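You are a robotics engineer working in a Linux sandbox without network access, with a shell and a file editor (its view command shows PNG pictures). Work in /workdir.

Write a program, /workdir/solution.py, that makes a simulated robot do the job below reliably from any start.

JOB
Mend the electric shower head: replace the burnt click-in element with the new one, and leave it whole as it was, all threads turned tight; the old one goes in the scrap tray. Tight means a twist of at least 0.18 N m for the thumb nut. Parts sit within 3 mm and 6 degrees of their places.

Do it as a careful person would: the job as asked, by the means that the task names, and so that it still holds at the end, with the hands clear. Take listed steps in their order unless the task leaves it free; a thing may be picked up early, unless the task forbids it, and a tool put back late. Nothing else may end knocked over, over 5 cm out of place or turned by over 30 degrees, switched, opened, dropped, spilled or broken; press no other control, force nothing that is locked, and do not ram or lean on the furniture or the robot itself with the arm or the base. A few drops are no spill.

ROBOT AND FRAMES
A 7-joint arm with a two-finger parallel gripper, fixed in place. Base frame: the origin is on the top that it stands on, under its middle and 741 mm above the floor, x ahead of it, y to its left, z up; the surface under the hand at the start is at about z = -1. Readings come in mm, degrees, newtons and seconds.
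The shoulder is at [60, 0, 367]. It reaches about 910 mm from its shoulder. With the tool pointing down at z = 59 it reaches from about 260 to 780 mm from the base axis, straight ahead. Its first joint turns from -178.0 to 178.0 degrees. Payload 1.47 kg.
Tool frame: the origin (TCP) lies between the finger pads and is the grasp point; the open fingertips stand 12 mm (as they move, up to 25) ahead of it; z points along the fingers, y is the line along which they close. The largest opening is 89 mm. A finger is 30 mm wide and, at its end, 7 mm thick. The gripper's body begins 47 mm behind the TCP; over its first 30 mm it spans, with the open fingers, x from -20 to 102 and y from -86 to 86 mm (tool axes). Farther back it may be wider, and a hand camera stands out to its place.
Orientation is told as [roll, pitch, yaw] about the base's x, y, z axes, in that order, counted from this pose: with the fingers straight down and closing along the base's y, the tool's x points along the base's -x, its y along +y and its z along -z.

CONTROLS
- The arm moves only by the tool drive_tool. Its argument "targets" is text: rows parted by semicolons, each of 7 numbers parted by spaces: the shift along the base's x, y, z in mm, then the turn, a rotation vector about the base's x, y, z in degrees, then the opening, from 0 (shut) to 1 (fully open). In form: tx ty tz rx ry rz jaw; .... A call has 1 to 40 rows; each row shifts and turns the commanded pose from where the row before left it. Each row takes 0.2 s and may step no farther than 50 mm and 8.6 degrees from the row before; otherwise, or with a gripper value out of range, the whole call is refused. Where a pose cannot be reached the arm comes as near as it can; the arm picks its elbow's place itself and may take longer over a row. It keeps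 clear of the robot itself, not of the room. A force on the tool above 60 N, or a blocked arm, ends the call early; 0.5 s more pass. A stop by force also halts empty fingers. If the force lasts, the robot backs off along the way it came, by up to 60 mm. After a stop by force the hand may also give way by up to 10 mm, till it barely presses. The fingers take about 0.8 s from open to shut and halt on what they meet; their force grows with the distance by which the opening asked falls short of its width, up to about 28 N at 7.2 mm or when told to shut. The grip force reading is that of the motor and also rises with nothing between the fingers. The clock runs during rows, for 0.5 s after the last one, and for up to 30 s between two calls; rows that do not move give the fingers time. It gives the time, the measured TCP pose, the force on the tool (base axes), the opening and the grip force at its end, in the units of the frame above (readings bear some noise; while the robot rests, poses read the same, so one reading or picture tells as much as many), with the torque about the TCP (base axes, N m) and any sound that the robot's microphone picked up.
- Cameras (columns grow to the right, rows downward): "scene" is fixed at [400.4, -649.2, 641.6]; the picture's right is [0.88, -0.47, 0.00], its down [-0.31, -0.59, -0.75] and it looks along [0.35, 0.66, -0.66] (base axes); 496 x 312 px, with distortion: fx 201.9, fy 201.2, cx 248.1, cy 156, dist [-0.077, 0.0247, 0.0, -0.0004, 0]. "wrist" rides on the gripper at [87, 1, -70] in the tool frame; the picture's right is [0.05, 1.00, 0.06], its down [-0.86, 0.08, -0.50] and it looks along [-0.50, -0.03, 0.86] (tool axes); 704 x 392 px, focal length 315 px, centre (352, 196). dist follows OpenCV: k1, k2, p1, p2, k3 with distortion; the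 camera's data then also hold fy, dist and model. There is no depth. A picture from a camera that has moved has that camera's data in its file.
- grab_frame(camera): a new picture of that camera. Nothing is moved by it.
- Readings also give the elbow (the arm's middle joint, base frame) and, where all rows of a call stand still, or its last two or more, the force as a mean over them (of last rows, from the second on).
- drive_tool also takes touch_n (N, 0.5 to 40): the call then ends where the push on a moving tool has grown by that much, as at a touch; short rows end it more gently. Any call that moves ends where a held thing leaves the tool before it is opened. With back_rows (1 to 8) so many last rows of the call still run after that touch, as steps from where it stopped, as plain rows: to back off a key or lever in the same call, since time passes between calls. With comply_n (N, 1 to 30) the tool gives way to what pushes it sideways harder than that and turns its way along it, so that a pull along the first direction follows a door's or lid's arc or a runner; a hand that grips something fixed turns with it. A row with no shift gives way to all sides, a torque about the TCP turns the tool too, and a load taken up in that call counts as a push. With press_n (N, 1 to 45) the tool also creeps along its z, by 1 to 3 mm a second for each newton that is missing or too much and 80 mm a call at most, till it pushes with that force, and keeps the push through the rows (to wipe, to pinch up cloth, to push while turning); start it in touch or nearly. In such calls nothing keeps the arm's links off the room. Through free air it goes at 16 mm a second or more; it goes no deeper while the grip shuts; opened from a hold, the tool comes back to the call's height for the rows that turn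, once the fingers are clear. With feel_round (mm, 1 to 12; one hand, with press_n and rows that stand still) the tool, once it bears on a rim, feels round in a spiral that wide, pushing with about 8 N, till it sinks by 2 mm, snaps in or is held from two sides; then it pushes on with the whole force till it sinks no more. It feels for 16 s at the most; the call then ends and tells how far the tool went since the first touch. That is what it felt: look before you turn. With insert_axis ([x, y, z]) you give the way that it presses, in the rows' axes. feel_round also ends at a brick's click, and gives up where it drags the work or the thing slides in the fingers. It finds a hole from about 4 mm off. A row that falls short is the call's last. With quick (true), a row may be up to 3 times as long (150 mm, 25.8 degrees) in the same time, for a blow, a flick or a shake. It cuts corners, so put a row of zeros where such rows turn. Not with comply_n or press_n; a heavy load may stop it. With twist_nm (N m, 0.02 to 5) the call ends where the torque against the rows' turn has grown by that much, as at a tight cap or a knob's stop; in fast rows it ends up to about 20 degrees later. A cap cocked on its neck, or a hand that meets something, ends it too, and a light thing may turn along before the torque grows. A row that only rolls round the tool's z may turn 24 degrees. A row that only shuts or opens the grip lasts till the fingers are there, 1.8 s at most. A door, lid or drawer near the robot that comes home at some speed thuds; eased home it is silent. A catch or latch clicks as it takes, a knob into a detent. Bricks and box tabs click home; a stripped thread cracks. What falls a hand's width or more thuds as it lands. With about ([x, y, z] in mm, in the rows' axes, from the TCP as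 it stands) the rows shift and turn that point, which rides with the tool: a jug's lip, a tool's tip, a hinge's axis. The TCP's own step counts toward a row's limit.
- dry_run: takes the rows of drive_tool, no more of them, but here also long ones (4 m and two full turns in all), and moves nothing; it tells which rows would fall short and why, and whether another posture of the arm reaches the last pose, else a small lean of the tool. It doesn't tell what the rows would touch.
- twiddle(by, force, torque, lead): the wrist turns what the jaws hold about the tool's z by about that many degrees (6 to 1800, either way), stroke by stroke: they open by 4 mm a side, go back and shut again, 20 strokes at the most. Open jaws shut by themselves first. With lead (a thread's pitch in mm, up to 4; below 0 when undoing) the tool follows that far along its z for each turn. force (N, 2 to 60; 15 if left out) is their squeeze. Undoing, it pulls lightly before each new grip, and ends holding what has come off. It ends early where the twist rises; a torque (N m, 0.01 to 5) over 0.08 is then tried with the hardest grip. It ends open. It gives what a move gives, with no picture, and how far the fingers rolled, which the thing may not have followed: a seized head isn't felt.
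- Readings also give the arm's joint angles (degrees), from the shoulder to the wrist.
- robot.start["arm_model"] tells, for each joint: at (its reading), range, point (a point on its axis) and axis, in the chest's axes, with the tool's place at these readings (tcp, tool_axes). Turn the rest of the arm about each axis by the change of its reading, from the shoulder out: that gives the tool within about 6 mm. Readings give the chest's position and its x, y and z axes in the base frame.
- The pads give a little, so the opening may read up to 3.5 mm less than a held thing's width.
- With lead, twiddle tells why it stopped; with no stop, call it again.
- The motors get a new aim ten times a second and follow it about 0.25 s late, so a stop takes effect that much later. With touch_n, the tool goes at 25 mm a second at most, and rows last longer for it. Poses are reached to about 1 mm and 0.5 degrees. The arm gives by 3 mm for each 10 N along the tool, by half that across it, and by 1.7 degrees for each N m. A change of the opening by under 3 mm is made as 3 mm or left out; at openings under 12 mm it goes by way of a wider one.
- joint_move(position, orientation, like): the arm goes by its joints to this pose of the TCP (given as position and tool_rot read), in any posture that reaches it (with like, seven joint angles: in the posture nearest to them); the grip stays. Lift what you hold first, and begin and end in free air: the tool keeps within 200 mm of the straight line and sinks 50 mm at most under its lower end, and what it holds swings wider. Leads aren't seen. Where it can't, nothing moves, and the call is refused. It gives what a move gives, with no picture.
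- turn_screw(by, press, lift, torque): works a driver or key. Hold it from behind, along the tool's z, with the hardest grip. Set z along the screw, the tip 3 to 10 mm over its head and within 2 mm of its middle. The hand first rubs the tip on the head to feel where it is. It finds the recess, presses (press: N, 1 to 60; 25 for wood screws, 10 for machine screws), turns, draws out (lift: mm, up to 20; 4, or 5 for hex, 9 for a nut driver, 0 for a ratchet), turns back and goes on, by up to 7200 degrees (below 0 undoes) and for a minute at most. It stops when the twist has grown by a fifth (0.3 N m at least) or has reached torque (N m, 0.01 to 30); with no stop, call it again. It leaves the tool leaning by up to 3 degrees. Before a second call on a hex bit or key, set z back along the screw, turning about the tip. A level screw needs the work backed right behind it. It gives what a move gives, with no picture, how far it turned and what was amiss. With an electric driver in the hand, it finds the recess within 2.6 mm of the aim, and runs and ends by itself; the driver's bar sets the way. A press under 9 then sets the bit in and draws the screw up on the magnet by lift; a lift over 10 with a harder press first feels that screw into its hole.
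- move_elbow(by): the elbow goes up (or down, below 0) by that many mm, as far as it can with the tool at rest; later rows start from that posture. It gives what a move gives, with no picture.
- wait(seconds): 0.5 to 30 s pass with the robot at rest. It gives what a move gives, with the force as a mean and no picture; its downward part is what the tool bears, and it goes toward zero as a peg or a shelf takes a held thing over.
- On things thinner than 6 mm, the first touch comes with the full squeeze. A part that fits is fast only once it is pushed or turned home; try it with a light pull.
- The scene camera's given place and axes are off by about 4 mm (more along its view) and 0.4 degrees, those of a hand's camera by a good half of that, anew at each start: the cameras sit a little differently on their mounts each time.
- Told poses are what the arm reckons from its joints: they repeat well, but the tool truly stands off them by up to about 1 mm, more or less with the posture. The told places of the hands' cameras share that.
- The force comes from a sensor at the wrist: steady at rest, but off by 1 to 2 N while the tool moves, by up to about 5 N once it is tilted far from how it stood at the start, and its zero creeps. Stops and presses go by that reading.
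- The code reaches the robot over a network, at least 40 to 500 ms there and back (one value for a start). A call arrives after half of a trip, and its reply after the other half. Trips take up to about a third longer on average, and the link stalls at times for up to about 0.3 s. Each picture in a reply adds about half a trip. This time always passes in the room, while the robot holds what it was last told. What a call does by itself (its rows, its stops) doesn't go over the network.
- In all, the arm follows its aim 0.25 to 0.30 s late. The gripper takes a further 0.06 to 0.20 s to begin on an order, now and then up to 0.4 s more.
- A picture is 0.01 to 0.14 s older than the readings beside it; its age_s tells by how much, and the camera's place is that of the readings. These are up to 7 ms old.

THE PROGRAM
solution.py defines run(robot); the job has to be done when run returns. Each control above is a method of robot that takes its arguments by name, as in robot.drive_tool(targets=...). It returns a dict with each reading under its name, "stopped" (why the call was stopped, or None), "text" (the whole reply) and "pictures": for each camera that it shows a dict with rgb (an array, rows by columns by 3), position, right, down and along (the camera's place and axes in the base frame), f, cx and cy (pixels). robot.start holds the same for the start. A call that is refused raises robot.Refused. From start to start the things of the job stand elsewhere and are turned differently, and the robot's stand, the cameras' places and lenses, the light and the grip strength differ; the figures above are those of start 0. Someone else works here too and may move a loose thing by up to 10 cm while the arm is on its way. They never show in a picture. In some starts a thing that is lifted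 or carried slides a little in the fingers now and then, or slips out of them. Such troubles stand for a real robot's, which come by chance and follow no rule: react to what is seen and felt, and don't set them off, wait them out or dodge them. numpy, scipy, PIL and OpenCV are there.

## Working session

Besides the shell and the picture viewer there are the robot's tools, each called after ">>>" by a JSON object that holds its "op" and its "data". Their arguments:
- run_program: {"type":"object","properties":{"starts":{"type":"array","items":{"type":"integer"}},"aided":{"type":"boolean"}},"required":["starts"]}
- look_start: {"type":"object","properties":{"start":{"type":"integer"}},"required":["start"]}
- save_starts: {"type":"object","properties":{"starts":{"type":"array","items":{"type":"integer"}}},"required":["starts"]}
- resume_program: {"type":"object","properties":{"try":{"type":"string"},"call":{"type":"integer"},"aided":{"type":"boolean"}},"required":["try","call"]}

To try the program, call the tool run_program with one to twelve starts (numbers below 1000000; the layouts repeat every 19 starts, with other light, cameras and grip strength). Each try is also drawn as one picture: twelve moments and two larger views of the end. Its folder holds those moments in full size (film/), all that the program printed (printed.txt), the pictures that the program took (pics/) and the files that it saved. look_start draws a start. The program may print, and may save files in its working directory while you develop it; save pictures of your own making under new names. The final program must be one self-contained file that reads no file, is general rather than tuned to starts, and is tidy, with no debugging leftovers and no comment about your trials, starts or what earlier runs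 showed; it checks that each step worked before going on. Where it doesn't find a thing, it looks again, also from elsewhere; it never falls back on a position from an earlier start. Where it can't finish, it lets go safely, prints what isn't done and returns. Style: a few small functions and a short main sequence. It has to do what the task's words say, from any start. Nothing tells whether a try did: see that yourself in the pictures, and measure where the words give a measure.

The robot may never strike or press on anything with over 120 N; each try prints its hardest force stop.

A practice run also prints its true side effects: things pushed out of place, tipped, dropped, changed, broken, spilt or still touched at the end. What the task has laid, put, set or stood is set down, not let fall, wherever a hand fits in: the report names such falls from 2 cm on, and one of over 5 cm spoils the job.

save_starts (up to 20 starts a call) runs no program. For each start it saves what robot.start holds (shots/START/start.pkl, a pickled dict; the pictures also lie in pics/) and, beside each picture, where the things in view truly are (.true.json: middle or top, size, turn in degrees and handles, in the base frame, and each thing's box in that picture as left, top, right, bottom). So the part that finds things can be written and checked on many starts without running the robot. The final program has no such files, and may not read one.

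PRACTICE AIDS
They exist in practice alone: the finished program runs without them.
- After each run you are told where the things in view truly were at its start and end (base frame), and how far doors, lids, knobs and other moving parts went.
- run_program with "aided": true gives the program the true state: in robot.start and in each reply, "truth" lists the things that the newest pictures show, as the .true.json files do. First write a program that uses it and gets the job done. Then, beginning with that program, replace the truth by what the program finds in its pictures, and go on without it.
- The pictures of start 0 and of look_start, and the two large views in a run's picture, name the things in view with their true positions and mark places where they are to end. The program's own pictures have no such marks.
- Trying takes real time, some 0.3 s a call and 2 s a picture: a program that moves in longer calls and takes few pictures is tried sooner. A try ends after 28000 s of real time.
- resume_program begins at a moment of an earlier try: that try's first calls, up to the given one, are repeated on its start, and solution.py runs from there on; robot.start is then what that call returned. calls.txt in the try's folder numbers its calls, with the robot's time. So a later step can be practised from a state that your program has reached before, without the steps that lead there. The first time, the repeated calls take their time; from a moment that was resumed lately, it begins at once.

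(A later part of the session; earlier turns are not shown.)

```bash
cd /workdir && cat dev/job.py
```

```text
# ---------------------------------------------------------------- picking up and putting down

def square_grip(part, middle, twist=0.0):
    """The grip from straight above on a standing part."""
    return Grip(middle + part.grip_height * UP, downward(easy_yaw(middle) + twist), part.width, part.width + 16, UP)


def close_on(hand, part, grip):
    """Comes in the last bit and grips; backs off if the fingers don't find the part as expected."""
    hand.line(grip.place, 5, touch_n=4)
    if np.linalg.norm(hand.place - grip.place) < 3.5:
        hand.grip(0)
        if min(part.width, grip.width) - 4 < hand.width < grip.width + 3.2:
            return hand.take(part)
        hand.grip(grip.opening)
    hand.line(grip.place + 45 * grip.way)
    raise Missed(f"the {part.name} was not gripped")


def pick_up(hand, bench, part, grip):
    travel(hand, bench, grip.place + 45 * grip.way, grip.axes, grip.opening)
    score, middle, _ = match(bench, part, [bench.hide_others(hand.view("hover " + part.name), part)], part.middle, [part.frame], 8, 1.0)[0]
    SEEN(part, score, middle, part.frame)
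    if score < 0.4 or apart(middle, part.middle) > 5:
        raise Missed(f"the {part.name} has moved")
    close_on(hand, part, grip)
    bench.parts.remove(part)
    hand.line(grip.place + 45 * grip.way, 10)


def set_down(hand, bench, part, rests, levels=(0.0,)):
    """Lowers the part onto the easiest of the rests till it bears, which is at one of `levels` above it, and lets go."""
    (place, axes), last = best_drop(hand, bench, rests), np.inf
    travel(hand, bench, place + (max(levels) + 16) * UP, axes)
    while hand.line(at(hand.aim, place[2] - 8), 1.5, touch_n=1.5):
        height = hand.place[2] - place[2]
        part.below = min(levels, key=lambda z: abs(height - z))
        if abs(height - part.below) < 2 or last - height < 1.2:
            break
        last = height
    LOG("set down", part.name, hand.place[2] - place[2])
    hand.release()
    bench.parts.add(part)
    hand.rise(45)
    SHOT(hand, "parked", part)


def park(hand, bench, part):
    set_down(hand, bench, part, rests_for(bench, part), (0.0, part.below))


def move(hand, bench, part, put=None):
    """Takes the part from wherever it is, regrips till it hangs upright in a square grip, and has `put` place it.

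    Without `put` it is left standing, ready for that grip. A part that is missed or lost is looked for and taken anew.
    """
    failed = []
    for _ in range(16):
        try:
            if hand.held:
                park(hand, bench, part)
            if part not in bench.parts:
                (unscrew if part.name == "thumb nut" else lift_out)(hand, bench, part)
                return put(hand, bench, part)
            locate(hand, bench, part)
            if part.stuck and not part.below:
                fallen, part.stuck = part.stuck, None
                fallen.note(part.middle, part.frame)
                bench.parts.add(fallen)
                move(hand, bench, fallen, put)
                continue
            grip = best_grip(bench, part, failed)
            square = not part.tilt and grip.axes[2, 2] < -0.999
            if square and not put:
                return
            failed.append(grip)
            pick_up(hand, bench, part, grip)
            failed.clear()
            if square:
                return put(hand, bench, part)
        except Missed as miss:
            print(f"Trying again: {miss}")
            fell_over_seat = 0 < apart(part.middle, part.seat) < 25
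            if not hand.held and not fell_over_seat:
                bench.parts.add(part)
    raise Trouble(f"the {part.name} could not be brought to its place")


# ---------------------------------------------------------------- the nuts

def stroke(hand, sense, **options):
    """Turns the nut by two thirds of a turn, following its thread; a sense of 1 undoes it."""
    return hand.drive([hand.still(0)] + [[0, 0, sense / 15, 0, 0, 24 * sense, 0]] * 10, **options)


def wind_back(hand, place, twist):
    """Lets go of the nut and turns the open hand to this twist."""
    opening = hand.width + 11
    hand.drive([[0, 0, hand.place[2] - hand.aim[2], 0, 0, 0, hand.opening], hand.still(opening)])
    hand.settle()
    count = int(abs(twist - hand.twist) / 23.9) + 1
    centring = [*place - hand.aim, *swing(hand.aim_axes[:, 2], -UP), opening]
    hand.drive([centring] + [[0, 0, 0, 0, 0, (twist - hand.twist) / count, opening]] * count + [hand.still()] * 2)
    hand.settle()


def lifts_off(hand):
    """Whether the held part follows a light pull."""
    free = hand.place[2] + 6
    for _ in range(8):
        hand.bear(-8)
        if hand.place[2] > free or hand.force[2] < hand.idle[2] - 4:
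            break
    return hand.place[2] > free


def grip_in_seat(hand, bench, part, twist=0.0, above=0.0):
    """Grips the part where it sits in the head; returns the place of that grip."""
    part.note(part.seat, bench.head.axes)
    grip = square_grip(part, part.seat + above * UP, twist)
    travel(hand, bench, grip.place + 28 * UP, grip.axes, grip.opening)
    close_on(hand, part, grip)
    return grip.place


def unscrew(hand, bench, nut):
    place = grip_in_seat(hand, bench, nut, -120, 1)
    for count in range(1, 18):
        stroke(hand, 1)
        if count > 3 and lifts_off(hand):
            return
        wind_back(hand, place + min(count * 2 / 3, 6) * UP, -120)
    raise Trouble("a thumb nut does not come off")


def screw_on(hand, bench, nut):
    """Starts the nut on its stud and runs it down till it is snug."""
    axes, turns = downward(easy_yaw(nut.seat) + 120), 0
    home = nut.seat - axes @ hand.hold[0]
    lower_into(hand, bench, nut, home + 7 * bench.head.scale * UP, axes, 3)
    for count in range(1, 20):
        stopped = stroke(hand, -1, twist_nm=0.12, **({"press_n": 3} if count < 3 else {}))
        turns += (120 - hand.twist) / 360
        if count == 3 and lifts_off(hand):
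            raise Missed("the thumb nut did not take its thread")
        if stopped and turns > 3 and hand.twist > 50:
            LOG("turns", turns)
            hand.release()
            hand.rise(45)
            return SHOT(hand, "snug", nut)
        wind_back(hand, home + max(6 - turns, 0) * UP, 120)
    raise Trouble("a thumb nut does not run down")


def tighten(hand, bench, nut):
    """Turns till the wrist feels well over the twist asked for, as far as the pads can give that."""
    for _ in range(4):
        with suppress(Missed):
            grip_in_seat(hand, bench, nut, 50, -1)
            felt = 0
            while felt < TIGHT + 0.14 and hand.twist > -50:
                hand.drive([[0, 0, 0, 0, 0, -4, 0]])
                felt = max(felt, hand.torque[2])
            LOG("felt", felt, hand.twist)
            hand.release()
            hand.rise(45)
            if felt > TIGHT + 0.03:
                return SHOT(hand, "tight", nut)
    raise Trouble("a thumb nut does not come tight")


# ---------------------------------------------------------------- the parts inside

def lift_out(hand, bench, part):
    """Pulls the part out of its seat, no harder than it takes."""
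    place = grip_in_seat(hand, bench, part)
    for force in range(10, 48, 4):
        hand.bear(-force)
        if hand.place[2] > place[2] + 5:
            if hand.line(at(hand.aim, place[2] + part.depth + part.below + 12), 4, touch_n=30):
                break
            return
    raise Trouble(f"the {part.name} does not come out")


def open_head(hand, bench, nuts):
    """Takes the nuts and the parts over the element off and parks them; returns them in that order."""
    plate, restrictor, strainer, chamber, spacer = stack = [Part(name, bench.head) for name in list(KINDS)[1:6]]
    # The chamber may stick to the strainer. The height at which the strainer comes to rest tells whether it did.
    strainer.below = strainer.seat[2] - strainer.half - chamber.seat[2] + chamber.half
    for part in nuts + stack:
        if part is not chamber or not strainer.below:
            STEP("out " + part.name, hand)
            move(hand, bench, part, park)
    if strainer.below:
        strainer.stuck = chamber
    return [part for part in nuts + stack if part in bench.parts]


def lower_into(hand, bench, part, place, axes, depth):
    """Brings the held part to bear at `place`, giving way sideways for the last `depth` mm and feeling round if it sits up."""
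    slack = min(depth / 2, 3.2)
    travel(hand, bench, place + (depth + 18) * UP, axes)
    SHOT(hand, "over", part)
    hand.line(place + (depth + 3) * UP, 3, touch_n=4)
    hand.line(place - 6 * UP, 2, touch_n=4, comply_n=1.5)
    if hand.place[2] > place[2] + slack:
        hand.drive([hand.still()] * 2, press_n=8, feel_round=4)
    LOG("seated", part.name, hand.place[2] - place[2])
    if not -3.5 < hand.place[2] - place[2] < slack:
        hand.line(at(hand.aim, place[2] + depth + 18), 5)
        raise Missed(f"the {part.name} does not sit right")


def put_back(hand, bench, part):
    """Seats the part, turned as it was unless the wrist needs it a third of a turn further."""
    poses = [hand.pose_for(part.seat, turn(angle * UP) @ bench.head.axes) for angle in (0, 120, 240)]
    place, axes = min(poses, key=lambda pose: max(strain(*pose), 0.9))
    lower_into(hand, bench, part, place, downward(heading(-axes[:, 0])), max(part.depth, part.below))
    for force in (6, 6, 0):
        hand.bear(force)
    hand.release()
    hand.rise(45)
    SHOT(hand, "seated", part)


def click_in(hand, bench, element):
    """Turns the new element on its socket till the plug drops into the slot, and presses it home."""
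    def entered():
        return hand.place[2] < home[2] + 3.5 or "snap" in hand.heard

    axes = downward(easy_yaw(element.seat) - 105)
    home = element.seat - axes @ hand.hold[0]
    travel(hand, bench, home + 25 * UP, axes)
    SHOT(hand, "over", element)
    hand.heard = ""
    hand.line(home, 1.5, touch_n=2)
    for _ in range(18):
        if entered() or hand.twist > 110:
            break
        centring = [[*at(home - hand.place, 0), 0, 0, 0, 0], hand.still(), hand.still()]
        if hand.drive(centring + [[0, 0, 0, 0, 0, 1.5, 0]] * 14, press_n=5, twist_nm=0.05) and not entered():
            hand.drive([[0, 0, 0, 0, 0, -1, 0]] * 3 + [hand.still()] * 4, press_n=5)
    for force in (*range(8, 49, 4), 50, 50, 50, 50):
        if entered() and "snap" not in hand.heard:
            hand.bear(force)
    hand.bear(0)
    hand.bear(0)
    if "snap" not in hand.heard and (not entered() or lifts_off(hand)):
        hand.rise(25, 5)
        raise Missed("the new element did not click in")
    hand.release()
    hand.rise(45)
    SHOT(hand, "seated", element)


def scrap(hand, bench, tray):
    """Pulls the burnt element out of its socket, stands it in the tray, and sees that it is there."""
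    def stand_in_tray(hand, bench, part):
        locate(hand, bench, tray)
        floor = at(tray.middle, bench.top + 3)
        set_down(hand, bench, part, [(np.hypot(x, y) / 15, part.at_rest(floor + tray.frame @ [x, y, 0], 0, yaw))
                                     for x, y, yaw in product((0, -24, 24), (0, -16, 16), range(0, 360, 15))])

    element = Part("burnt element", bench.head)
    for _ in range(3):
        with suppress(NotFound):
            move(hand, bench, element, stand_in_tray)
        bench.parts.remove(element)
        view = locate(hand, bench, tray)
        area = np.nansum(bench.likeness(view.colours(tray.middle + plane(np.zeros(3), 42, 1.0) @ tray.frame.T), "dark"))
        LOG("in tray", area)
        bench.parts.add(element)
        if area > 200:
            return
    raise Trouble("the burnt element is not in the tray")


# ---------------------------------------------------------------- the job

def size_up(hand):
    """Finds the head, feels its height, and maps the bench with the tray and the new element on it."""
    head = find_head(hand)
    hand.go(head.centre + 45 * UP, downward(easy_yaw(head.centre)), 0)
    hand.grip(0)
    if not hand.rise(-28, 1, touch_n=2) or abs(hand.place[2] - tip_length(0) - head.centre[2]) > 4:
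        raise Trouble("the shower head is not where it was seen")
    head.centre[2] = hand.place[2] - tip_length(0)
    hand.rise(180, 40)
    bench = Bench(head)
    KEEP(head, hand)
    views, tray, new = bench.survey(hand), Part("scrap tray", head), Part("new element", head)
    for part in tray, new:
        fits = [sight(bench, part, [bench.hide_others(view, part)], view.points(view.centre, bench.top), 300) for view in views]
        _, middle, frame = max(fits, key=lambda fit: fit[0])
        part.note(at(middle, bench.top), frame)
        bench.parts.add(part)
        locate(hand, bench, part)
    return bench, tray, new


def withdraw(hand, bench):
    """Puts down what is still held, and takes the hand clear."""
    with suppress(Trouble, hand.robot.Refused):
        if hand.held and lifts_off(hand):
            hand.rise(hand.held.depth + hand.held.below, 4, touch_n=20)
            park(hand, bench, hand.held)
    with suppress(Trouble, hand.robot.Refused):
        if hand.held:
            hand.line(at(hand.aim, bench.top), 3, touch_n=2)
            hand.release()
        hand.line(at(hand.aim, max(hand.aim[2], 300)), 40)


@safely
def run(robot):
    hand, bench = Hand(robot), None
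    todo = ["open the head", "scrap the burnt element", "fit the new element", "close the head", "tighten the thumb nuts"]
    try:
        bench, tray, new = size_up(hand)
        nuts = [Part("thumb nut", bench.head, NUT_RADIUS * level(angle)[:2]) for angle in NUT_ANGLES]
        STEP("stand", hand)
        move(hand, bench, new)
        parked = open_head(hand, bench, nuts)
        todo.pop(0)
        STEP("scrap", hand)
        scrap(hand, bench, tray)
        todo.pop(0)
        STEP("click", hand)
        move(hand, bench, new, click_in)
        todo.pop(0)
        for part in reversed(parked):
            STEP("back " + part.name, hand)
            move(hand, bench, part, screw_on if part in nuts else put_back)
        todo.pop(0)
        for nut in nuts:
            STEP("tighten", hand)
            tighten(hand, bench, nut)
        STEP("DONE", hand)
        print("The shower head is mended.")
    except (Trouble, robot.Refused) as trouble:
        print(f"Stopped: {trouble}. Not done: {', '.join(todo)}.")
    withdraw(hand, bench)
```

```bash
cd /workdir && cat dev/hand.py dev/dbg.py
```

```text
from collections import namedtuple
from contextlib import suppress
from functools import lru_cache
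from itertools import chain, product

import cv2
import numpy as np
from scipy import ndimage, optimize
from scipy.spatial import cKDTree
from scipy.spatial.transform import Rotation

UP = np.array([0.0, 0.0, 1.0])
SHOULDER = np.array([60.0, 0.0, 367.0])
FINGERS_DOWN = np.diag([-1.0, 1.0, -1.0])
FULL_OPENING = 88.8
TIGHT = 0.18  # N m
GIVE = np.array([0.13, 0.13, 0.33])  # of the arm, in mm per newton

Grip = namedtuple("Grip", "place axes width opening way")


class Trouble(Exception):
    """A step did not work."""


class Missed(Trouble):
    """A part or the hand is not where, or not as, it should be; the step can be tried again."""


class NotFound(Trouble):
    """A part is nowhere to be seen on the bench."""


def turn(vector):
    return Rotation.from_rotvec(vector, degrees=True).as_matrix()


def turn_vector(matrix):
    return Rotation.from_matrix(matrix).as_rotvec(degrees=True)


def wrap(angle, period=360.0):
    return (angle + period / 2) % period - period / 2


def level(angle):
    """Level unit vector(s) at that angle from the base's x."""
    a = np.radians(angle)
    return np.stack([np.cos(a), np.sin(a), 0 * a], -1)


def heading(vector):
    return np.degrees(np.arctan2(vector[1], vector[0]))


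def unit(vector):
    return vector / np.linalg.norm(vector, axis=-1, keepdims=True)


def at(place, z):
    return np.array([place[0], place[1], z])


def apart(a, b):
    return np.hypot(a[0] - b[0], a[1] - b[1])


def swing(a, b):
    """The shortest rotation vector that takes direction a to b."""
    cross = np.cross(a, b)
    size = np.linalg.norm(cross)
    return cross / max(size, 1e-9) * np.degrees(np.arctan2(size, a @ b))


def downward(yaw, lean=0.0):
    """Tool axes with the fingers down; a lean raises the camera's side."""
    return turn(yaw * UP) @ turn([0, lean, 0]) @ FINGERS_DOWN


def easy_yaw(place):
    """The yaw at which the last joint is in the middle of its range."""
    return heading(at(place, 0) - SHOULDER) + 180


def tip_length(opening):
    """How far the fingertips stand ahead of the TCP."""
    return np.interp(opening, [0, 10, 25, 40, 55, 70, 89], [24.6, 25.2, 25.5, 24.7, 22.6, 19.1, 13.0])


def to_polar(place, axes):
    """A pose as (bearing, radius, height, twist from the easy yaw, lean sideways, lean inward)."""
    bearing, lean = heading(place - SHOULDER), swing(-UP, axes[:, 2])
    twist = wrap(heading((turn(-lean) @ axes)[:, 0]) - bearing)
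    return np.array([bearing, apart(place, SHOULDER), place[2], twist, lean @ level(bearing), lean @ level(bearing + 90)])


def from_polar(q):
    lean = q[4] * level(q[0]) + q[5] * level(q[0] + 90)
    return at(SHOULDER + q[1] * level(q[0]), q[2]), turn(lean) @ downward(q[0] + 180 + q[3])


def arc(start, end, count):
    """The `count` poses that lead from one pose to another, round the robot."""
    return [from_polar(q) for q in np.linspace(to_polar(*start), to_polar(*end), count + 1)[1:]]


def steps(start, end, longest):
    """The (shift, turn) rows along that arc, as few as the limits allow."""
    for count in range(1, 200):
        poses = [start] + arc(start, end, count)
        rows = np.array([[*p1 - p0, *turn_vector(r1 @ r0.T)] for (p0, r0), (p1, r1) in zip(poses, poses[1:])])
        if np.linalg.norm(rows[:, :3], axis=1).max() < longest and np.linalg.norm(rows[:, 3:], axis=1).max() < 8.4:
            return rows


class Arm:
    """The chain of joints, by the robot's own model of it."""

    def __init__(self, start):
        self.model, self.chest = start["arm_model"], np.array(start["chest position"])

    def pose(self, joints):
        place, axes = np.array(self.model["tcp"]), np.transpose(self.model["tool_axes"])
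        turns = turn((joints - self.model["at"])[:, None] * self.model["axis"])
        for point, rotation in zip(self.model["point"][::-1], turns[::-1]):
            place, axes = point + rotation @ (place - point), rotation @ axes
        return self.chest + place, axes

    def posture(self, place, axes, like=None):
        """Joint angles for a pose: near `like`, or else with the elbow up and the wrist unwound."""
        def misses(joints):
            there, turned = self.pose(joints)
            return np.r_[there - place, 5 * turn_vector(turned @ axes.T), 0.02 * (joints - like)]

        if like is None:
            bearing, _, _, twist, _, lean = to_polar(place, axes)
            like = [bearing - twist / 7, 20, twist / 7, 120, 0, 35 + lean, -twist]
        return optimize.least_squares(misses, like, ftol=1e-4).x


class Hand:
    """Moves the tool and keeps track of the pose that it was last told."""

    def __init__(self, robot):
        self.robot, self.arm, self.now = robot, Arm(robot.start), robot.start
        self.aim, self.aim_axes = self.place, self.axes
        self.opening = self.width
        self.mount, self.idle = np.zeros(6), self.force
        self.held, self.hold, self.heard = None, None, ""
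        camera = robot.grab_frame(camera="wrist")["pictures"]["wrist"]
        self.eye = self.axes.T @ (camera["position"] - self.place)
        self.gaze = self.axes.T @ unit(camera["along"] - 0.08 * camera["down"])

    place = property(lambda self: np.array(self.now["position"], float))
    force = property(lambda self: np.array(self.now.get("mean force", self.now["wrist_force"]), float))
    torque = property(lambda self: np.array(self.now["wrist_torque"], float))
    width = property(lambda self: self.now["width"])
    joints = property(lambda self: self.now["joint angles"])
    twist = property(lambda self: to_polar(self.aim, self.aim_axes)[3])

    @property
    def axes(self):
        return Rotation.from_euler("xyz", self.now["tool_rot"], degrees=True).as_matrix() @ FINGERS_DOWN

    def drive(self, rows, **options):
        """Runs rows of (shift, turn, opening in mm); returns why they were stopped, if they were."""
        rows = np.round(np.array(rows, float), 3)
        text = "; ".join(" ".join(f"{v:.3f}" for v in (*r[:6], np.clip(r[6] / FULL_OPENING, 0, 1))) for r in rows)
        self.now = self.robot.drive_tool(targets=text, **options)
        self.opening = rows[-1, 6]
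        shift = rows[:, :3].sum(0)
        stopped = self.now["stopped"] or ("out of reach" if "out of reach" in self.now["text"] else None)
        if stopped and "touch_n" in options and not rows[:, 3:6].any() and "row's line" in stopped:
            self.aim = self.aim + unit(shift) * (unit(shift) @ (self.place - self.aim))
        elif stopped or "press_n" in options or "comply_n" in options:
            self.aim, self.aim_axes = self.place - (0 if stopped else 0.3 * self.force[2] * UP), self.axes
        else:
            self.aim = self.aim + shift
            for row in rows:
                self.aim_axes = turn(row[3:6]) @ self.aim_axes
        MOVED(self, rows, options)
        self.listen()
        return stopped

    def listen(self):
        self.heard += self.now.get("heard", "")
        if self.held and (self.width < 5 or "left the tool" in self.now["text"]):
            self.release()
            raise Missed("the part slipped out of the fingers")

    def still(self, opening=None):
        return [0, 0, 0, 0, 0, 0, self.opening if opening is None else opening]

    def grip(self, opening):
        self.drive([self.still(opening)])

    def line(self, place, step=20.0, **options):
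        """A straight move that keeps the tool's axes."""
        shift = place - self.aim
        n = int(np.clip(np.ceil(np.linalg.norm(shift) / step), 1, 40))
        return self.drive([[*shift / n, 0, 0, 0, self.opening]] * n, **options)

    def rise(self, by, step=20.0, **options):
        return self.line(self.aim + by * UP, step, **options)

    def bear(self, force):
        """Shifts the tool till what it touches pushes it up with about this force, and no longer sideways."""
        self.line(self.aim + GIVE * (self.force - self.idle - force * UP))

    def take(self, part):
        """Notes how the part sits between the fingers."""
        self.held, self.hold = part, ((part.middle - self.place) @ self.axes * [1, 0, 1], self.axes.T @ part.frame)

    def release(self, spare=16):
        """Opens the fingers, and notes where that leaves the part."""
        if self.held:
            self.held.note(self.place + self.axes @ self.hold[0], self.axes @ self.hold[1])
        self.held = None
        self.grip(self.width + spare)

    def pose_for(self, middle, frame):
        """The tool pose that brings the held part to this one."""
        axes = frame @ self.hold[1].T
        return middle - axes @ self.hold[0], axes

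    def load(self):
        """The held part, with what may hang under it, as balls in the tool frame."""
        if not self.held:
            return np.zeros((0, 4))
        points = np.vstack([self.held.points] + [rod(min(self.held.radius + 25, 45), 0, -self.held.half - self.held.below)] * bool(self.held.below))
        return np.pad(self.hold[0] + points @ self.hold[1].T, ((0, 0), (0, 1)))

    def settle(self):
        """In free air the tool stands where it was told: takes up any difference."""
        miss = self.place - self.aim
        self.aim = self.aim + miss * (1.0 if np.linalg.norm(miss) > 1.5 else 0.2)
        miss = turn_vector(self.axes @ self.aim_axes.T)
        self.aim_axes = turn(miss * (1.0 if np.linalg.norm(miss) > 0.7 else 0.2)) @ self.aim_axes
        self.idle = self.force

    def go(self, place, axes=None, opening=None, via=()):
        """A move through free air, on arcs round the robot; slower with a part in the hand."""
        poses = [(self.aim, self.aim_axes), *via, (place, self.aim_axes if axes is None else axes)]
        rows = [[*row, self.opening if opening is None else opening]
                for leg in zip(poses, poses[1:]) for row in steps(*leg, 22 if self.held else 40)]
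        for first in range(0, len(rows), 40):
            stopped = self.drive(rows[first:first + 40])
            if stopped:
                raise (Missed if "reach" in stopped else Trouble)(stopped)
        self.settle()

    def jump(self, place, axes):
        """Goes to a pose by the joints, which also undoes any winding up of the arm."""
        angles = Rotation.from_matrix(axes @ FINGERS_DOWN).as_euler("xyz", degrees=True)
        try:
            self.now = self.robot.joint_move(position=place.tolist(), orientation=angles.tolist(),
                                             like=self.arm.posture(place, axes).tolist())
        except self.robot.Refused:
            LOG("REFUSED")
            return self.go(place, axes)
        self.aim, self.aim_axes = place, axes
        self.settle()
        MOVED(self, [], {'JUMP': "%.1f/%.0f" % (np.linalg.norm(place - self.place), abs(self.arm.posture(place, axes) - self.joints).max())})
        self.listen()
        if self.now["stopped"]:
            raise Trouble(self.now["stopped"])

    def view(self, tag=""):
        reply = self.robot.grab_frame(camera="wrist")
        SAVE(self, reply, tag, self.mount)
        return View(reply["pictures"]["wrist"], (self.place, self.axes), self.width, self.mount)

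    def viewpoint(self, target, distance, pitch=0.0, twist=0.0):
        """The tool pose from which the camera sees `target`; at a pitch of 30 it looks straight down."""
        axes = downward(easy_yaw(target) + twist, pitch)
        return target - axes @ (self.eye + distance * self.gaze), axes

    def overhead(self, target, height):
        radius = apart(target, SHOULDER)
        short = radius - np.clip(radius, 400, 740)
        return self.viewpoint(target, np.hypot(short, height), 26 + np.degrees(np.arctan2(short, height)))

import pickle, sys, time as _time
np.set_printoptions(suppress=True,precision=2,linewidth=170)
sys.stdout=open('log.txt','w',1)
def LOG(*a): print(*[round(float(v),2) if isinstance(v,(float,np.floating)) else v for v in a])
NPIC=[0]; LAST=[None]; UNTIL=None
def MOVED(h,rows,o):
    r=h.now; q=to_polar(h.place,h.axes); st=r['stopped'] or ''
    for k,v in (('force on the tool changed','TOUCH'),('torque grew','TWIST'),('it sank','SANK')):
        if k in st: st=v+st[14:17]
    print('  m t',r['time'],'n',len(rows),','.join('%s=%s'%(k[:5],v) for k,v in o.items()),'p',*r['position'],'d',*(h.place-h.aim).round(1),'tw %.0f ln %.0f'%(q[3],np.hypot(*q[4:])),'F',*r['wrist_force'],'Tz',r['wrist_torque'][2],'w',r['width'],'j',*map(round,r['joint angles']),st[:200] or (r['text'][r['text'].index('out of reach'):][:130].replace(chr(10),' ') if 'out of reach' in r['text'] else ''),r.get('heard',''))
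def SAVE(h,r,tag,mount=None):
    p=dict(r['pictures']['wrist']); p['tool']=(h.place,h.axes); p['width']=h.width; p['truth']=LAST[0]=r.get('truth'); p['mount']=np.zeros(6) if mount is None else mount; p['hold']=h.hold if h.held else None
    NPIC[0]+=1
    pickle.dump(p,open('v%03d_%s.pkl'%(NPIC[0],tag.replace(' ','_')),'wb'))
def TRUE(part,near):
    ts=[t for t in LAST[0] or [] if part.name.split()[0] in t['name'] and 'centre' in t]
    return min(ts,key=lambda t:apart(t['centre'],near)) if ts else None
def SEEN(part,score,middle,frame):
    t=TRUE(part,middle)
    print('SEEN',NPIC[0],part.name,'%.2f'%score,middle,'tilt %.0f way %.0f'%(np.degrees(np.arccos(np.clip(frame[2,2],-1,1))),heading(frame[:,2])),'from last %.1f'%apart(middle,part.middle),*(('err',middle-t['centre'],'yaw',t['yaw'],'tilt',t['tilt']) if t else ()))
def SHOT(h,tag,part):
    h.view(tag+' '+part.name); m=h.place+h.axes@h.hold[0] if h.held else part.seat if tag in('seated','tight','snug') else part.middle; t=TRUE(part,m)
    print('SHOT',NPIC[0],tag,part.name,*(('true-thought',t['centre']-m,'yaw',t['yaw'],'tilt',t['tilt']) if t else ()))
def FITS(part,fits,views):
    if len(views)>1:
        d={}
        for s,m,f in fits: t=round(np.degrees(np.arccos(np.clip(f[2,2],-1,1)))); d[t]=max(d.get(t,0),round(float(s),3))
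        print('fits',d)
def KEEP(H,h): pickle.dump((H.centre,H.yaw,H.scale,h.mount),open('head.pkl','wb')); print('HEAD',H.centre,H.yaw,H.scale)
def STEP(name,h):
    print('STEP',name,h.now['time'])
    if name==UNTIL: raise KeyError('until')
def safely(f):
    def g(robot):
        try: f(robot)
        except Exception:
            import traceback; traceback.print_exc(file=sys.stdout)
    return g
```

```bash
cd /workdir && cat dev/view.py dev/head.py dev/bench.py
```

```text
# ---------------------------------------------------------------- pictures

class View:
    """A picture of the hand camera, with the camera's place corrected by `mount`."""

    def __init__(self, picture, tool, opening, mount=np.zeros(6)):
        self.picture = picture
        self.log = np.log(np.asarray(picture["rgb"], np.float32) + 12)
        self.f, self.centre = picture["f"], np.array([picture["cx"], picture["cy"]])
        self.remount(mount)
        self.clear = np.ones(self.log.shape[:2], np.float32)
        for low, high in finger_boxes(opening):
            self.hide(tool[0] + box_corners(np.subtract(low, 1), np.add(high, 1)) @ tool[1].T)

    def remount(self, mount):
        told = np.column_stack([self.picture[k] for k in ("right", "down", "along")])
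        self.eye = np.array(self.picture["position"]) + told @ mount[:3]
        self.axes = told @ turn(mount[3:6])

    def pixels(self, points):
        local = (points - self.eye) @ self.axes
        return self.centre + self.f * local[..., :2] / np.maximum(local[..., 2:], 1.0)

    def points(self, pixels, z):
        flat = (np.asarray(pixels, float) - self.centre) / self.f
        rays = np.concatenate([flat, np.ones_like(flat[..., :1])], -1) @ self.axes.T
        return self.eye + rays * (z - self.eye[2]) / np.minimum(rays[..., 2:], -1e-3)

    def hide(self, corners):
        """Leaves a convex thing out of the picture."""
        if ((corners - self.eye) @ self.axes[:, 2]).max() > 5:
            cv2.fillConvexPoly(self.clear, cv2.convexHull(np.clip(self.pixels(corners), -30000, 30000).astype(np.int32)), 0)

    def sample(self, image, points):
        pixels = self.pixels(points).astype(np.float32)
        count = pixels[..., 0].size
        grid = np.resize(pixels, (count // 1024 + 1, 1024, 2))
        values = cv2.remap(image, grid, None, cv2.INTER_LINEAR).reshape(-1, *image.shape[2:])
        return values[:count].reshape(*pixels.shape[:-1], *image.shape[2:])

    def colours(self, points):
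        """Log colours at these points; NaN where they are out of sight."""
        seen = self.sample(self.clear, points) > 0.99
        return np.where(seen[..., None], self.sample(self.log, points), np.nan)

    def dots(self, size):
        """Pixels of the small dark spots of about that width (pixels)."""
        grey, sigma = self.log.mean(2), max(0.35 * size, 0.9)
        dark = blur(grey, 2 * sigma) - blur(grey, sigma)
        peak = (dark == ndimage.maximum_filter(dark, 5)) & (dark > 0.03)
        y, x = np.add(np.nonzero(peak[1:-1, 1:-1]), 1)
        xx = dark[y, x + 1] + dark[y, x - 1] - 2 * dark[y, x]
        yy = dark[y + 1, x] + dark[y - 1, x] - 2 * dark[y, x]
        xy = (dark[y + 1, x + 1] + dark[y - 1, x - 1] - dark[y + 1, x - 1] - dark[y - 1, x + 1]) / 4
        is_round = xx * yy - xy ** 2 > 0.17 * (xx + yy) ** 2
        x, y, xx, yy = x[is_round], y[is_round], xx[is_round], yy[is_round]
        return np.column_stack([x - (dark[y, x + 1] - dark[y, x - 1]) / (2 * xx),
                                y - (dark[y + 1, x] - dark[y - 1, x]) / (2 * yy)])


def finger_boxes(opening):
    """Boxes (low corner, high corner) round the two fingers and their links, in the tool frame."""
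    half, tip = opening / 2, tip_length(opening)
    boxes = [((-15, half, tip - 12), (15, half + 7, tip)),
             ((-16, half, tip - 42), (16, half + 12, tip - 12)),
             ((-17, half + 1, -50), (17, half + 30, tip - 42)),
             ((-20, half + 8, -77), (20, half + 42, -47))]
    return boxes + [((a[0], -b[1], a[2]), (b[0], -a[1], b[2])) for a, b in boxes]


def box_corners(low, high):
    return np.array(list(product(*zip(low, high))), float)


def blur(image, sigma):
    return cv2.GaussianBlur(image, (0, 0), sigma)


def tint(log):
    """Red over green and green over blue: the colour without its brightness."""
    return log[..., :2] - log[..., 1:]


def plane(centre, reach, step):
    """A level square of points round `centre`, indexed by x and then y."""
    span = np.arange(-reach, reach + step / 2, step)
    return centre + np.stack(np.meshgrid(span, span, [0.0], indexing="ij"), -1)[:, :, 0]


# ---------------------------------------------------------------- the shower head

# Sizes are nominal and get multiplied by the measured scale; heights count from the top of the plate's knob.
NUT_ANGLES, NUT_RADIUS = (-90, 30, 150), 89.7
SPRAY_HOLES = np.vstack([radius * level(np.arange(count) * 360 / count) + z * UP for count, radius, z in
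                         ((30, 43.63, -19.16), (24, 33.96, -16.89), (18, 24.27, -14.61), (6, 8.7, 0.0))])


def spot_head(view):
    """Rough (centre, yaw, scale) from the rings of spray holes and the dark nuts round them, or None."""
    grid = plane(view.points(view.centre, 115.0), 500, 1.0)
    spots = view.points(hole_spots(view, grid[500, 500]), 115.0) - grid[0, 0]
    dots = np.histogram2d(spots[:, 0], spots[:, 1], [np.arange(1002) - 0.5] * 2)[0].astype(np.float32)
    radius = np.linalg.norm(plane(np.zeros(3), 70, 1.0), axis=-1)
    best = (0, None, None)
    for scale in np.arange(0.9, 1.24, 0.025):
        rings = np.cos(np.pi * (radius / scale - 24.27) / 4.84) * (abs(radius / scale - 33.96) < 14.5)
        votes = cv2.filter2D(dots, -1, rings)
        best = max(best, (votes.max(), grid.reshape(-1, 3)[votes.argmax()], scale), key=lambda b: b[0])
    votes, centre, scale = best
    LOG("spot_head", votes)
    if votes < 33:
        return None
    yaws = np.arange(120.0)
    nuts = centre + scale * NUT_RADIUS * level(yaws[:, None] + NUT_ANGLES)
    grey = view.colours(nuts[:, :, None, None] + plane(np.zeros(3), 9, 3.0)).max(-1).reshape(120, -1)
    grey = np.where(np.isnan(grey), np.nanmedian(grey), grey)
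    return centre + 17 * UP, yaws[grey.mean(1).argmin()], scale


def spray_holes(centre, yaw, scale):
    return centre + scale * SPRAY_HOLES @ turn(yaw * UP).T


def hole_spots(view, centre):
    return view.dots(3 * view.f / np.linalg.norm(view.eye - centre))


def vote_shift(view, spots, holes, reach):
    """(votes, level shift) that lays the most holes on dark spots."""
    shifts = (view.points(spots[None], holes[:, None, 2:]) - holes[:, None]).reshape(-1, 3)
    edges = np.arange(-reach, reach + 0.1, 0.5)
    votes = blur(np.histogram2d(shifts[:, 0], shifts[:, 1], [edges, edges])[0], 1.2) * 9
    i, j = np.unravel_index(votes.argmax(), votes.shape)
    return votes[i, j], np.array([edges[i] + 0.25, edges[j] + 0.25, 0.0])


def pair_holes(view, spots, holes, within):
    gaps, nearest = cKDTree(spots).query(view.pixels(holes))
    return gaps < within, spots[nearest[gaps < within]]


def fit_head(views, centre, yaw, scale):
    """Fits the plate's pose and scale and the camera's mounting error to the spray holes in all views."""
    spots = [hole_spots(view, centre) for view in views]
    pairs = []
    for view, seen in zip(views, spots):
        guesses = [spray_holes(centre, yaw + a, scale * k) for a in np.arange(-4, 4.1) for k in np.arange(0.9, 1.1, 0.015)]
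        (_, shift), holes = max(((vote_shift(view, seen, holes, 30), holes) for holes in guesses), key=lambda g: g[0][0])
        pairs.append(pair_holes(view, seen, holes + shift, 2.5))

    def misses(q):
        out = [q[5:8] / 10, q[8:] / 1.0]
        for view, (used, pixels) in zip(views, pairs):
            view.remount(q[5:])
            out.append((view.pixels(spray_holes(q[:3], q[3], q[4])[used]) - pixels).ravel())
        return np.concatenate(out)

    q = np.r_[centre, yaw, scale, np.zeros(6)]
    for _ in range(3):
        q = optimize.least_squares(misses, q, loss="soft_l1", f_scale=0.4, x_scale="jac").x
        spread = misses(q).std()
        pairs = [pair_holes(view, seen, spray_holes(q[:3], q[3], q[4]), 1.5) for view, seen in zip(views, spots)]
    LOG("fit_head", q, [int(used.sum()) for used, _ in pairs], spread)
    if spread > 0.6 or sum(used.sum() > 35 for used, _ in pairs) < len(views) - 1:
        return None
    return q[:3], q[3], q[4], q[5:]


def pipe_yaw(view, white, centre, yaw, scale):
    """Of the plate's three like yaws, the one whose y axis runs along the white water pipe."""
    def unlike_plate(trial):
        pipe = centre + scale * (np.outer([72, 76, 80, 112, 116, 120], level(trial + 90)) - 76 * UP)
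        return np.nanmean(np.linalg.norm(tint(view.colours(pipe)) - white, axis=-1))
    return wrap(min((yaw, yaw + 120, yaw + 240), key=unlike_plate))


class Head:
    """The shower head's frame: the origin is the top of the plate's knob, y runs along the pipe."""

    def __init__(self, centre, yaw, scale, white=None):
        self.centre, self.yaw, self.scale, self.white = centre, yaw, scale, white
        self.axes = turn(yaw * UP)

    def point(self, x=0.0, y=0.0, z=0.0):
        return self.centre + self.scale * self.axes @ [x, y, z]


def measure_head(hand, centre, yaw, scale):
    """Views the plate from all round, which also calibrates the camera. None if it is not the plate."""
    views = []
    for distance, pitch, twist, aside in ((300, 26, 0, 0), (170, 0, 0, 95), (170, 0, 0, -95), (165, -15, 0, 0),
                                          (140, 0, 100, 0), (140, 0, -100, 0)):
        place, axes = hand.viewpoint(centre, distance, pitch, twist)
        hand.go(at(place + aside * axes[:, 1], max(place[2], centre[2] + 55)), axes)
        views.append(hand.view("cal"))
    fit = fit_head(views, centre, yaw, scale)
    if fit is None:
        return None
    centre, yaw, scale, hand.mount = fit
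    white = np.nanmedian(tint(views[0].colours(centre + 13 * scale * level(np.arange(0, 360, 10)))), 0)
    return Head(centre, pipe_yaw(views[0], white, centre, yaw, scale), scale, white)


def find_head(hand):
    """Looks round from high up, with the hand kept near the robot, till the head is seen."""
    first = heading(hand.place - SHOULDER)
    for pitch, side in product((28, 42, 18), (-1, -2, 0, -3, 1, -4, 2)):
        around = SHOULDER + 410 * level(first + np.copysign(24, first) * side)
        pose = at(around, 410), hand.viewpoint(around, 0, pitch)[1]
        if abs(hand.joints[6]) > 60 and hand.place[2] > 280:
            hand.jump(*pose)
        else:
            hand.go(at(hand.aim, max(hand.aim[2], 340)))
            hand.go(*pose)
        rough = spot_head(hand.view("search"))
        if rough is not None:
            hand.go(*hand.overhead(rough[0], 340))
            rough = spot_head(hand.view("confirm"))
        head = None if rough is None else measure_head(hand, *rough)
        if head:
            return head
    raise Trouble("the shower head was not found")


# ---------------------------------------------------------------- the bench

# Places to look down on, in the head's axes; the first four show all of the bench that is needed.
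STATIONS = ((-230, 90), (-130, -230), (130, -230), (230, 90), (0, -130), (130, 0), (-130, 0), (380, -100), (-380, -100))
FRONT_EDGE, SIDE_EDGE, WALL = -385, 600, 380
ROBOT_STAND = (np.array([0.0, 44.0, 0.0]), np.eye(3), [140, 176, 118], 16)


def ramp(value, zero, one):
    return np.clip((value - zero) / (one - zero), 0, 1)


def gaps(points, solid):
    """Distances to a solid: (middle, axes, half sizes, rounding) of an upright box with rounded sides."""
    middle, axes, half, rounding = solid
    out = np.maximum(abs((points - middle) @ axes) - half, 0)
    return np.hypot(np.maximum(np.hypot(out[..., 0], out[..., 1]) - rounding, 0), out[..., 2])


class Bench:
    """The bench top round the head: its colour, its bare places and what stands on it."""

    def __init__(self, head):
        self.head, self.parts = head, set()
        self.top = head.point(z=-108.5)[2] - 24
        self.fixture = self.fixture_solids(head.scale)

    def point(self, x, y, z=0.0):
        return at(self.head.centre, self.top) + self.head.axes @ [x, y, z]

    def local(self, points):
        return (points - self.point(0, 0)) @ self.head.axes

    def fixture_solids(self, s):
        """The head with its ears, pipe and base plate, and the slotted block beside it."""
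        axes, height = self.head.axes, self.head.centre[2] - self.top
        ears = [(self.head.point(*(70 * level(a) - 36 * UP)), axes @ turn(a * UP), [19 * s, 0, 26 * s], 15 * s) for a in NUT_ANGLES]
        return ears + [(self.point(0, 30), axes, [60, 90, 18], 15), (self.point(220, 50), axes, np.multiply([29, 24, 15], s), 0),
                       (self.point(0, 95), axes, [30, 45, 70 * s], 0), (self.point(0, 0), axes, [0, 0, height], 18 * s),
                       (self.point(0, 0), axes, [0, 0, height - 20 * s], 62 * s), ROBOT_STAND]

    def survey(self, hand):
        """Learns the top's colour, where it is bare, and where the leaflet's slope begins."""
        views = []
        for station in STATIONS[:4]:
            hand.go(*hand.overhead(self.point(*station), 430), FULL_OPENING)
            views.append(hand.view("survey"))
        flat = plane(np.zeros(3), 600, 5.0)
        self.grid = self.point(0, 0) + flat @ self.head.axes.T
        colours = np.array([view.colours(self.grid) for view in views])
        front = (abs(flat[..., 0]) < 200) & (abs(flat[..., 1] + 250) < 100)
        self.wood = np.nanmedian(tint(colours[:, front]), (0, 1)) - self.head.white
        bare = (self.likeness(colours, "wood") > 0.5).any(0) & (flat[..., 1] > FRONT_EDGE)
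        paper = ndimage.binary_opening(~bare & (flat[..., 1] > 135), np.ones((1, 9))) | (flat[..., 1] > WALL - 50)
        self.slope_foot = flat[:, 0, 0], ndimage.minimum_filter(flat[0, paper.argmax(1), 1], 7) - 5
        self.room = 5.0 * ndimage.distance_transform_edt(ndimage.median_filter(bare, 5) & self.covers(self.grid))
        return views

    def covers(self, points):
        x, y, _ = np.moveaxis(self.local(points), -1, 0)
        before_robot = (points[..., 0] > -40) & (np.hypot(points[..., 0], points[..., 1]) > 150)
        return before_robot & (abs(x) < SIDE_EDGE) & (y > FRONT_EDGE) & (y < np.interp(x, *self.slope_foot) + 15)

    def likeness(self, log, colour):
        """How much each log colour looks like the named one, from 0 to 1."""
        tints = tint(log) - self.head.white
        red, yellow, woody = tints[..., 0], tints[..., 1], tints @ self.wood / (self.wood @ self.wood)
        usual = abs(red - self.wood[0]) < 0.1
        redder, lighter = (value - (np.median(value[usual]) if usual.any() else np.nan) for value in (red, log[..., 0]))
        return {"wood": ramp(woody, 0.4, 0.7) * ramp(redder, 0.3, 0.1),
                "red": ramp(redder, 0.06, 0.19),
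                "green": ramp(red, 0.0, -0.3) * ramp(yellow, -0.2, 0.0),
                "blue": ramp(yellow, -0.05, -0.3),
                "dark": ramp(woody + 0.8 * lighter, 0.35, 0.05) * ramp(redder, 0.25, 0.1),
                "pale": ramp(woody, 0.8, 0.5) * ramp(abs(red), 0.4, 0.25) * ramp(yellow, -0.35, -0.2)}[colour].astype(np.float32)

    def loose_solids(self, but):
        return [solid for part in self.parts - {but} for solid in part.solids]

    def hide_others(self, view, part):
        """Leaves out of the picture the known things that could be taken for this part."""
        for middle, axes, half, rounding in self.loose_solids(part) + self.fixture[:-1] * bool({"dark", "pale"} & set(part.colours)):
            corners = box_corners(np.negative(half), half)[:, None] + rounding * level(np.arange(0, 360, 30))
            view.hide(np.maximum(middle + corners.reshape(-1, 3) @ axes.T, [-np.inf, -np.inf, self.top]))
        return view

    def clearance(self, points, but=None):
        """Distances from these points to the nearest thing that stands on the bench or behind it."""
        x, y, z = np.moveaxis(self.local(points), -1, 0)
        slope = np.maximum(0.34 * z - 0.94 * (y - np.interp(x, *self.slope_foot)), z - 300)
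        return np.min([slope, WALL - y] + [gaps(points, solid) for solid in self.fixture + self.loose_solids(but)], 0)
```

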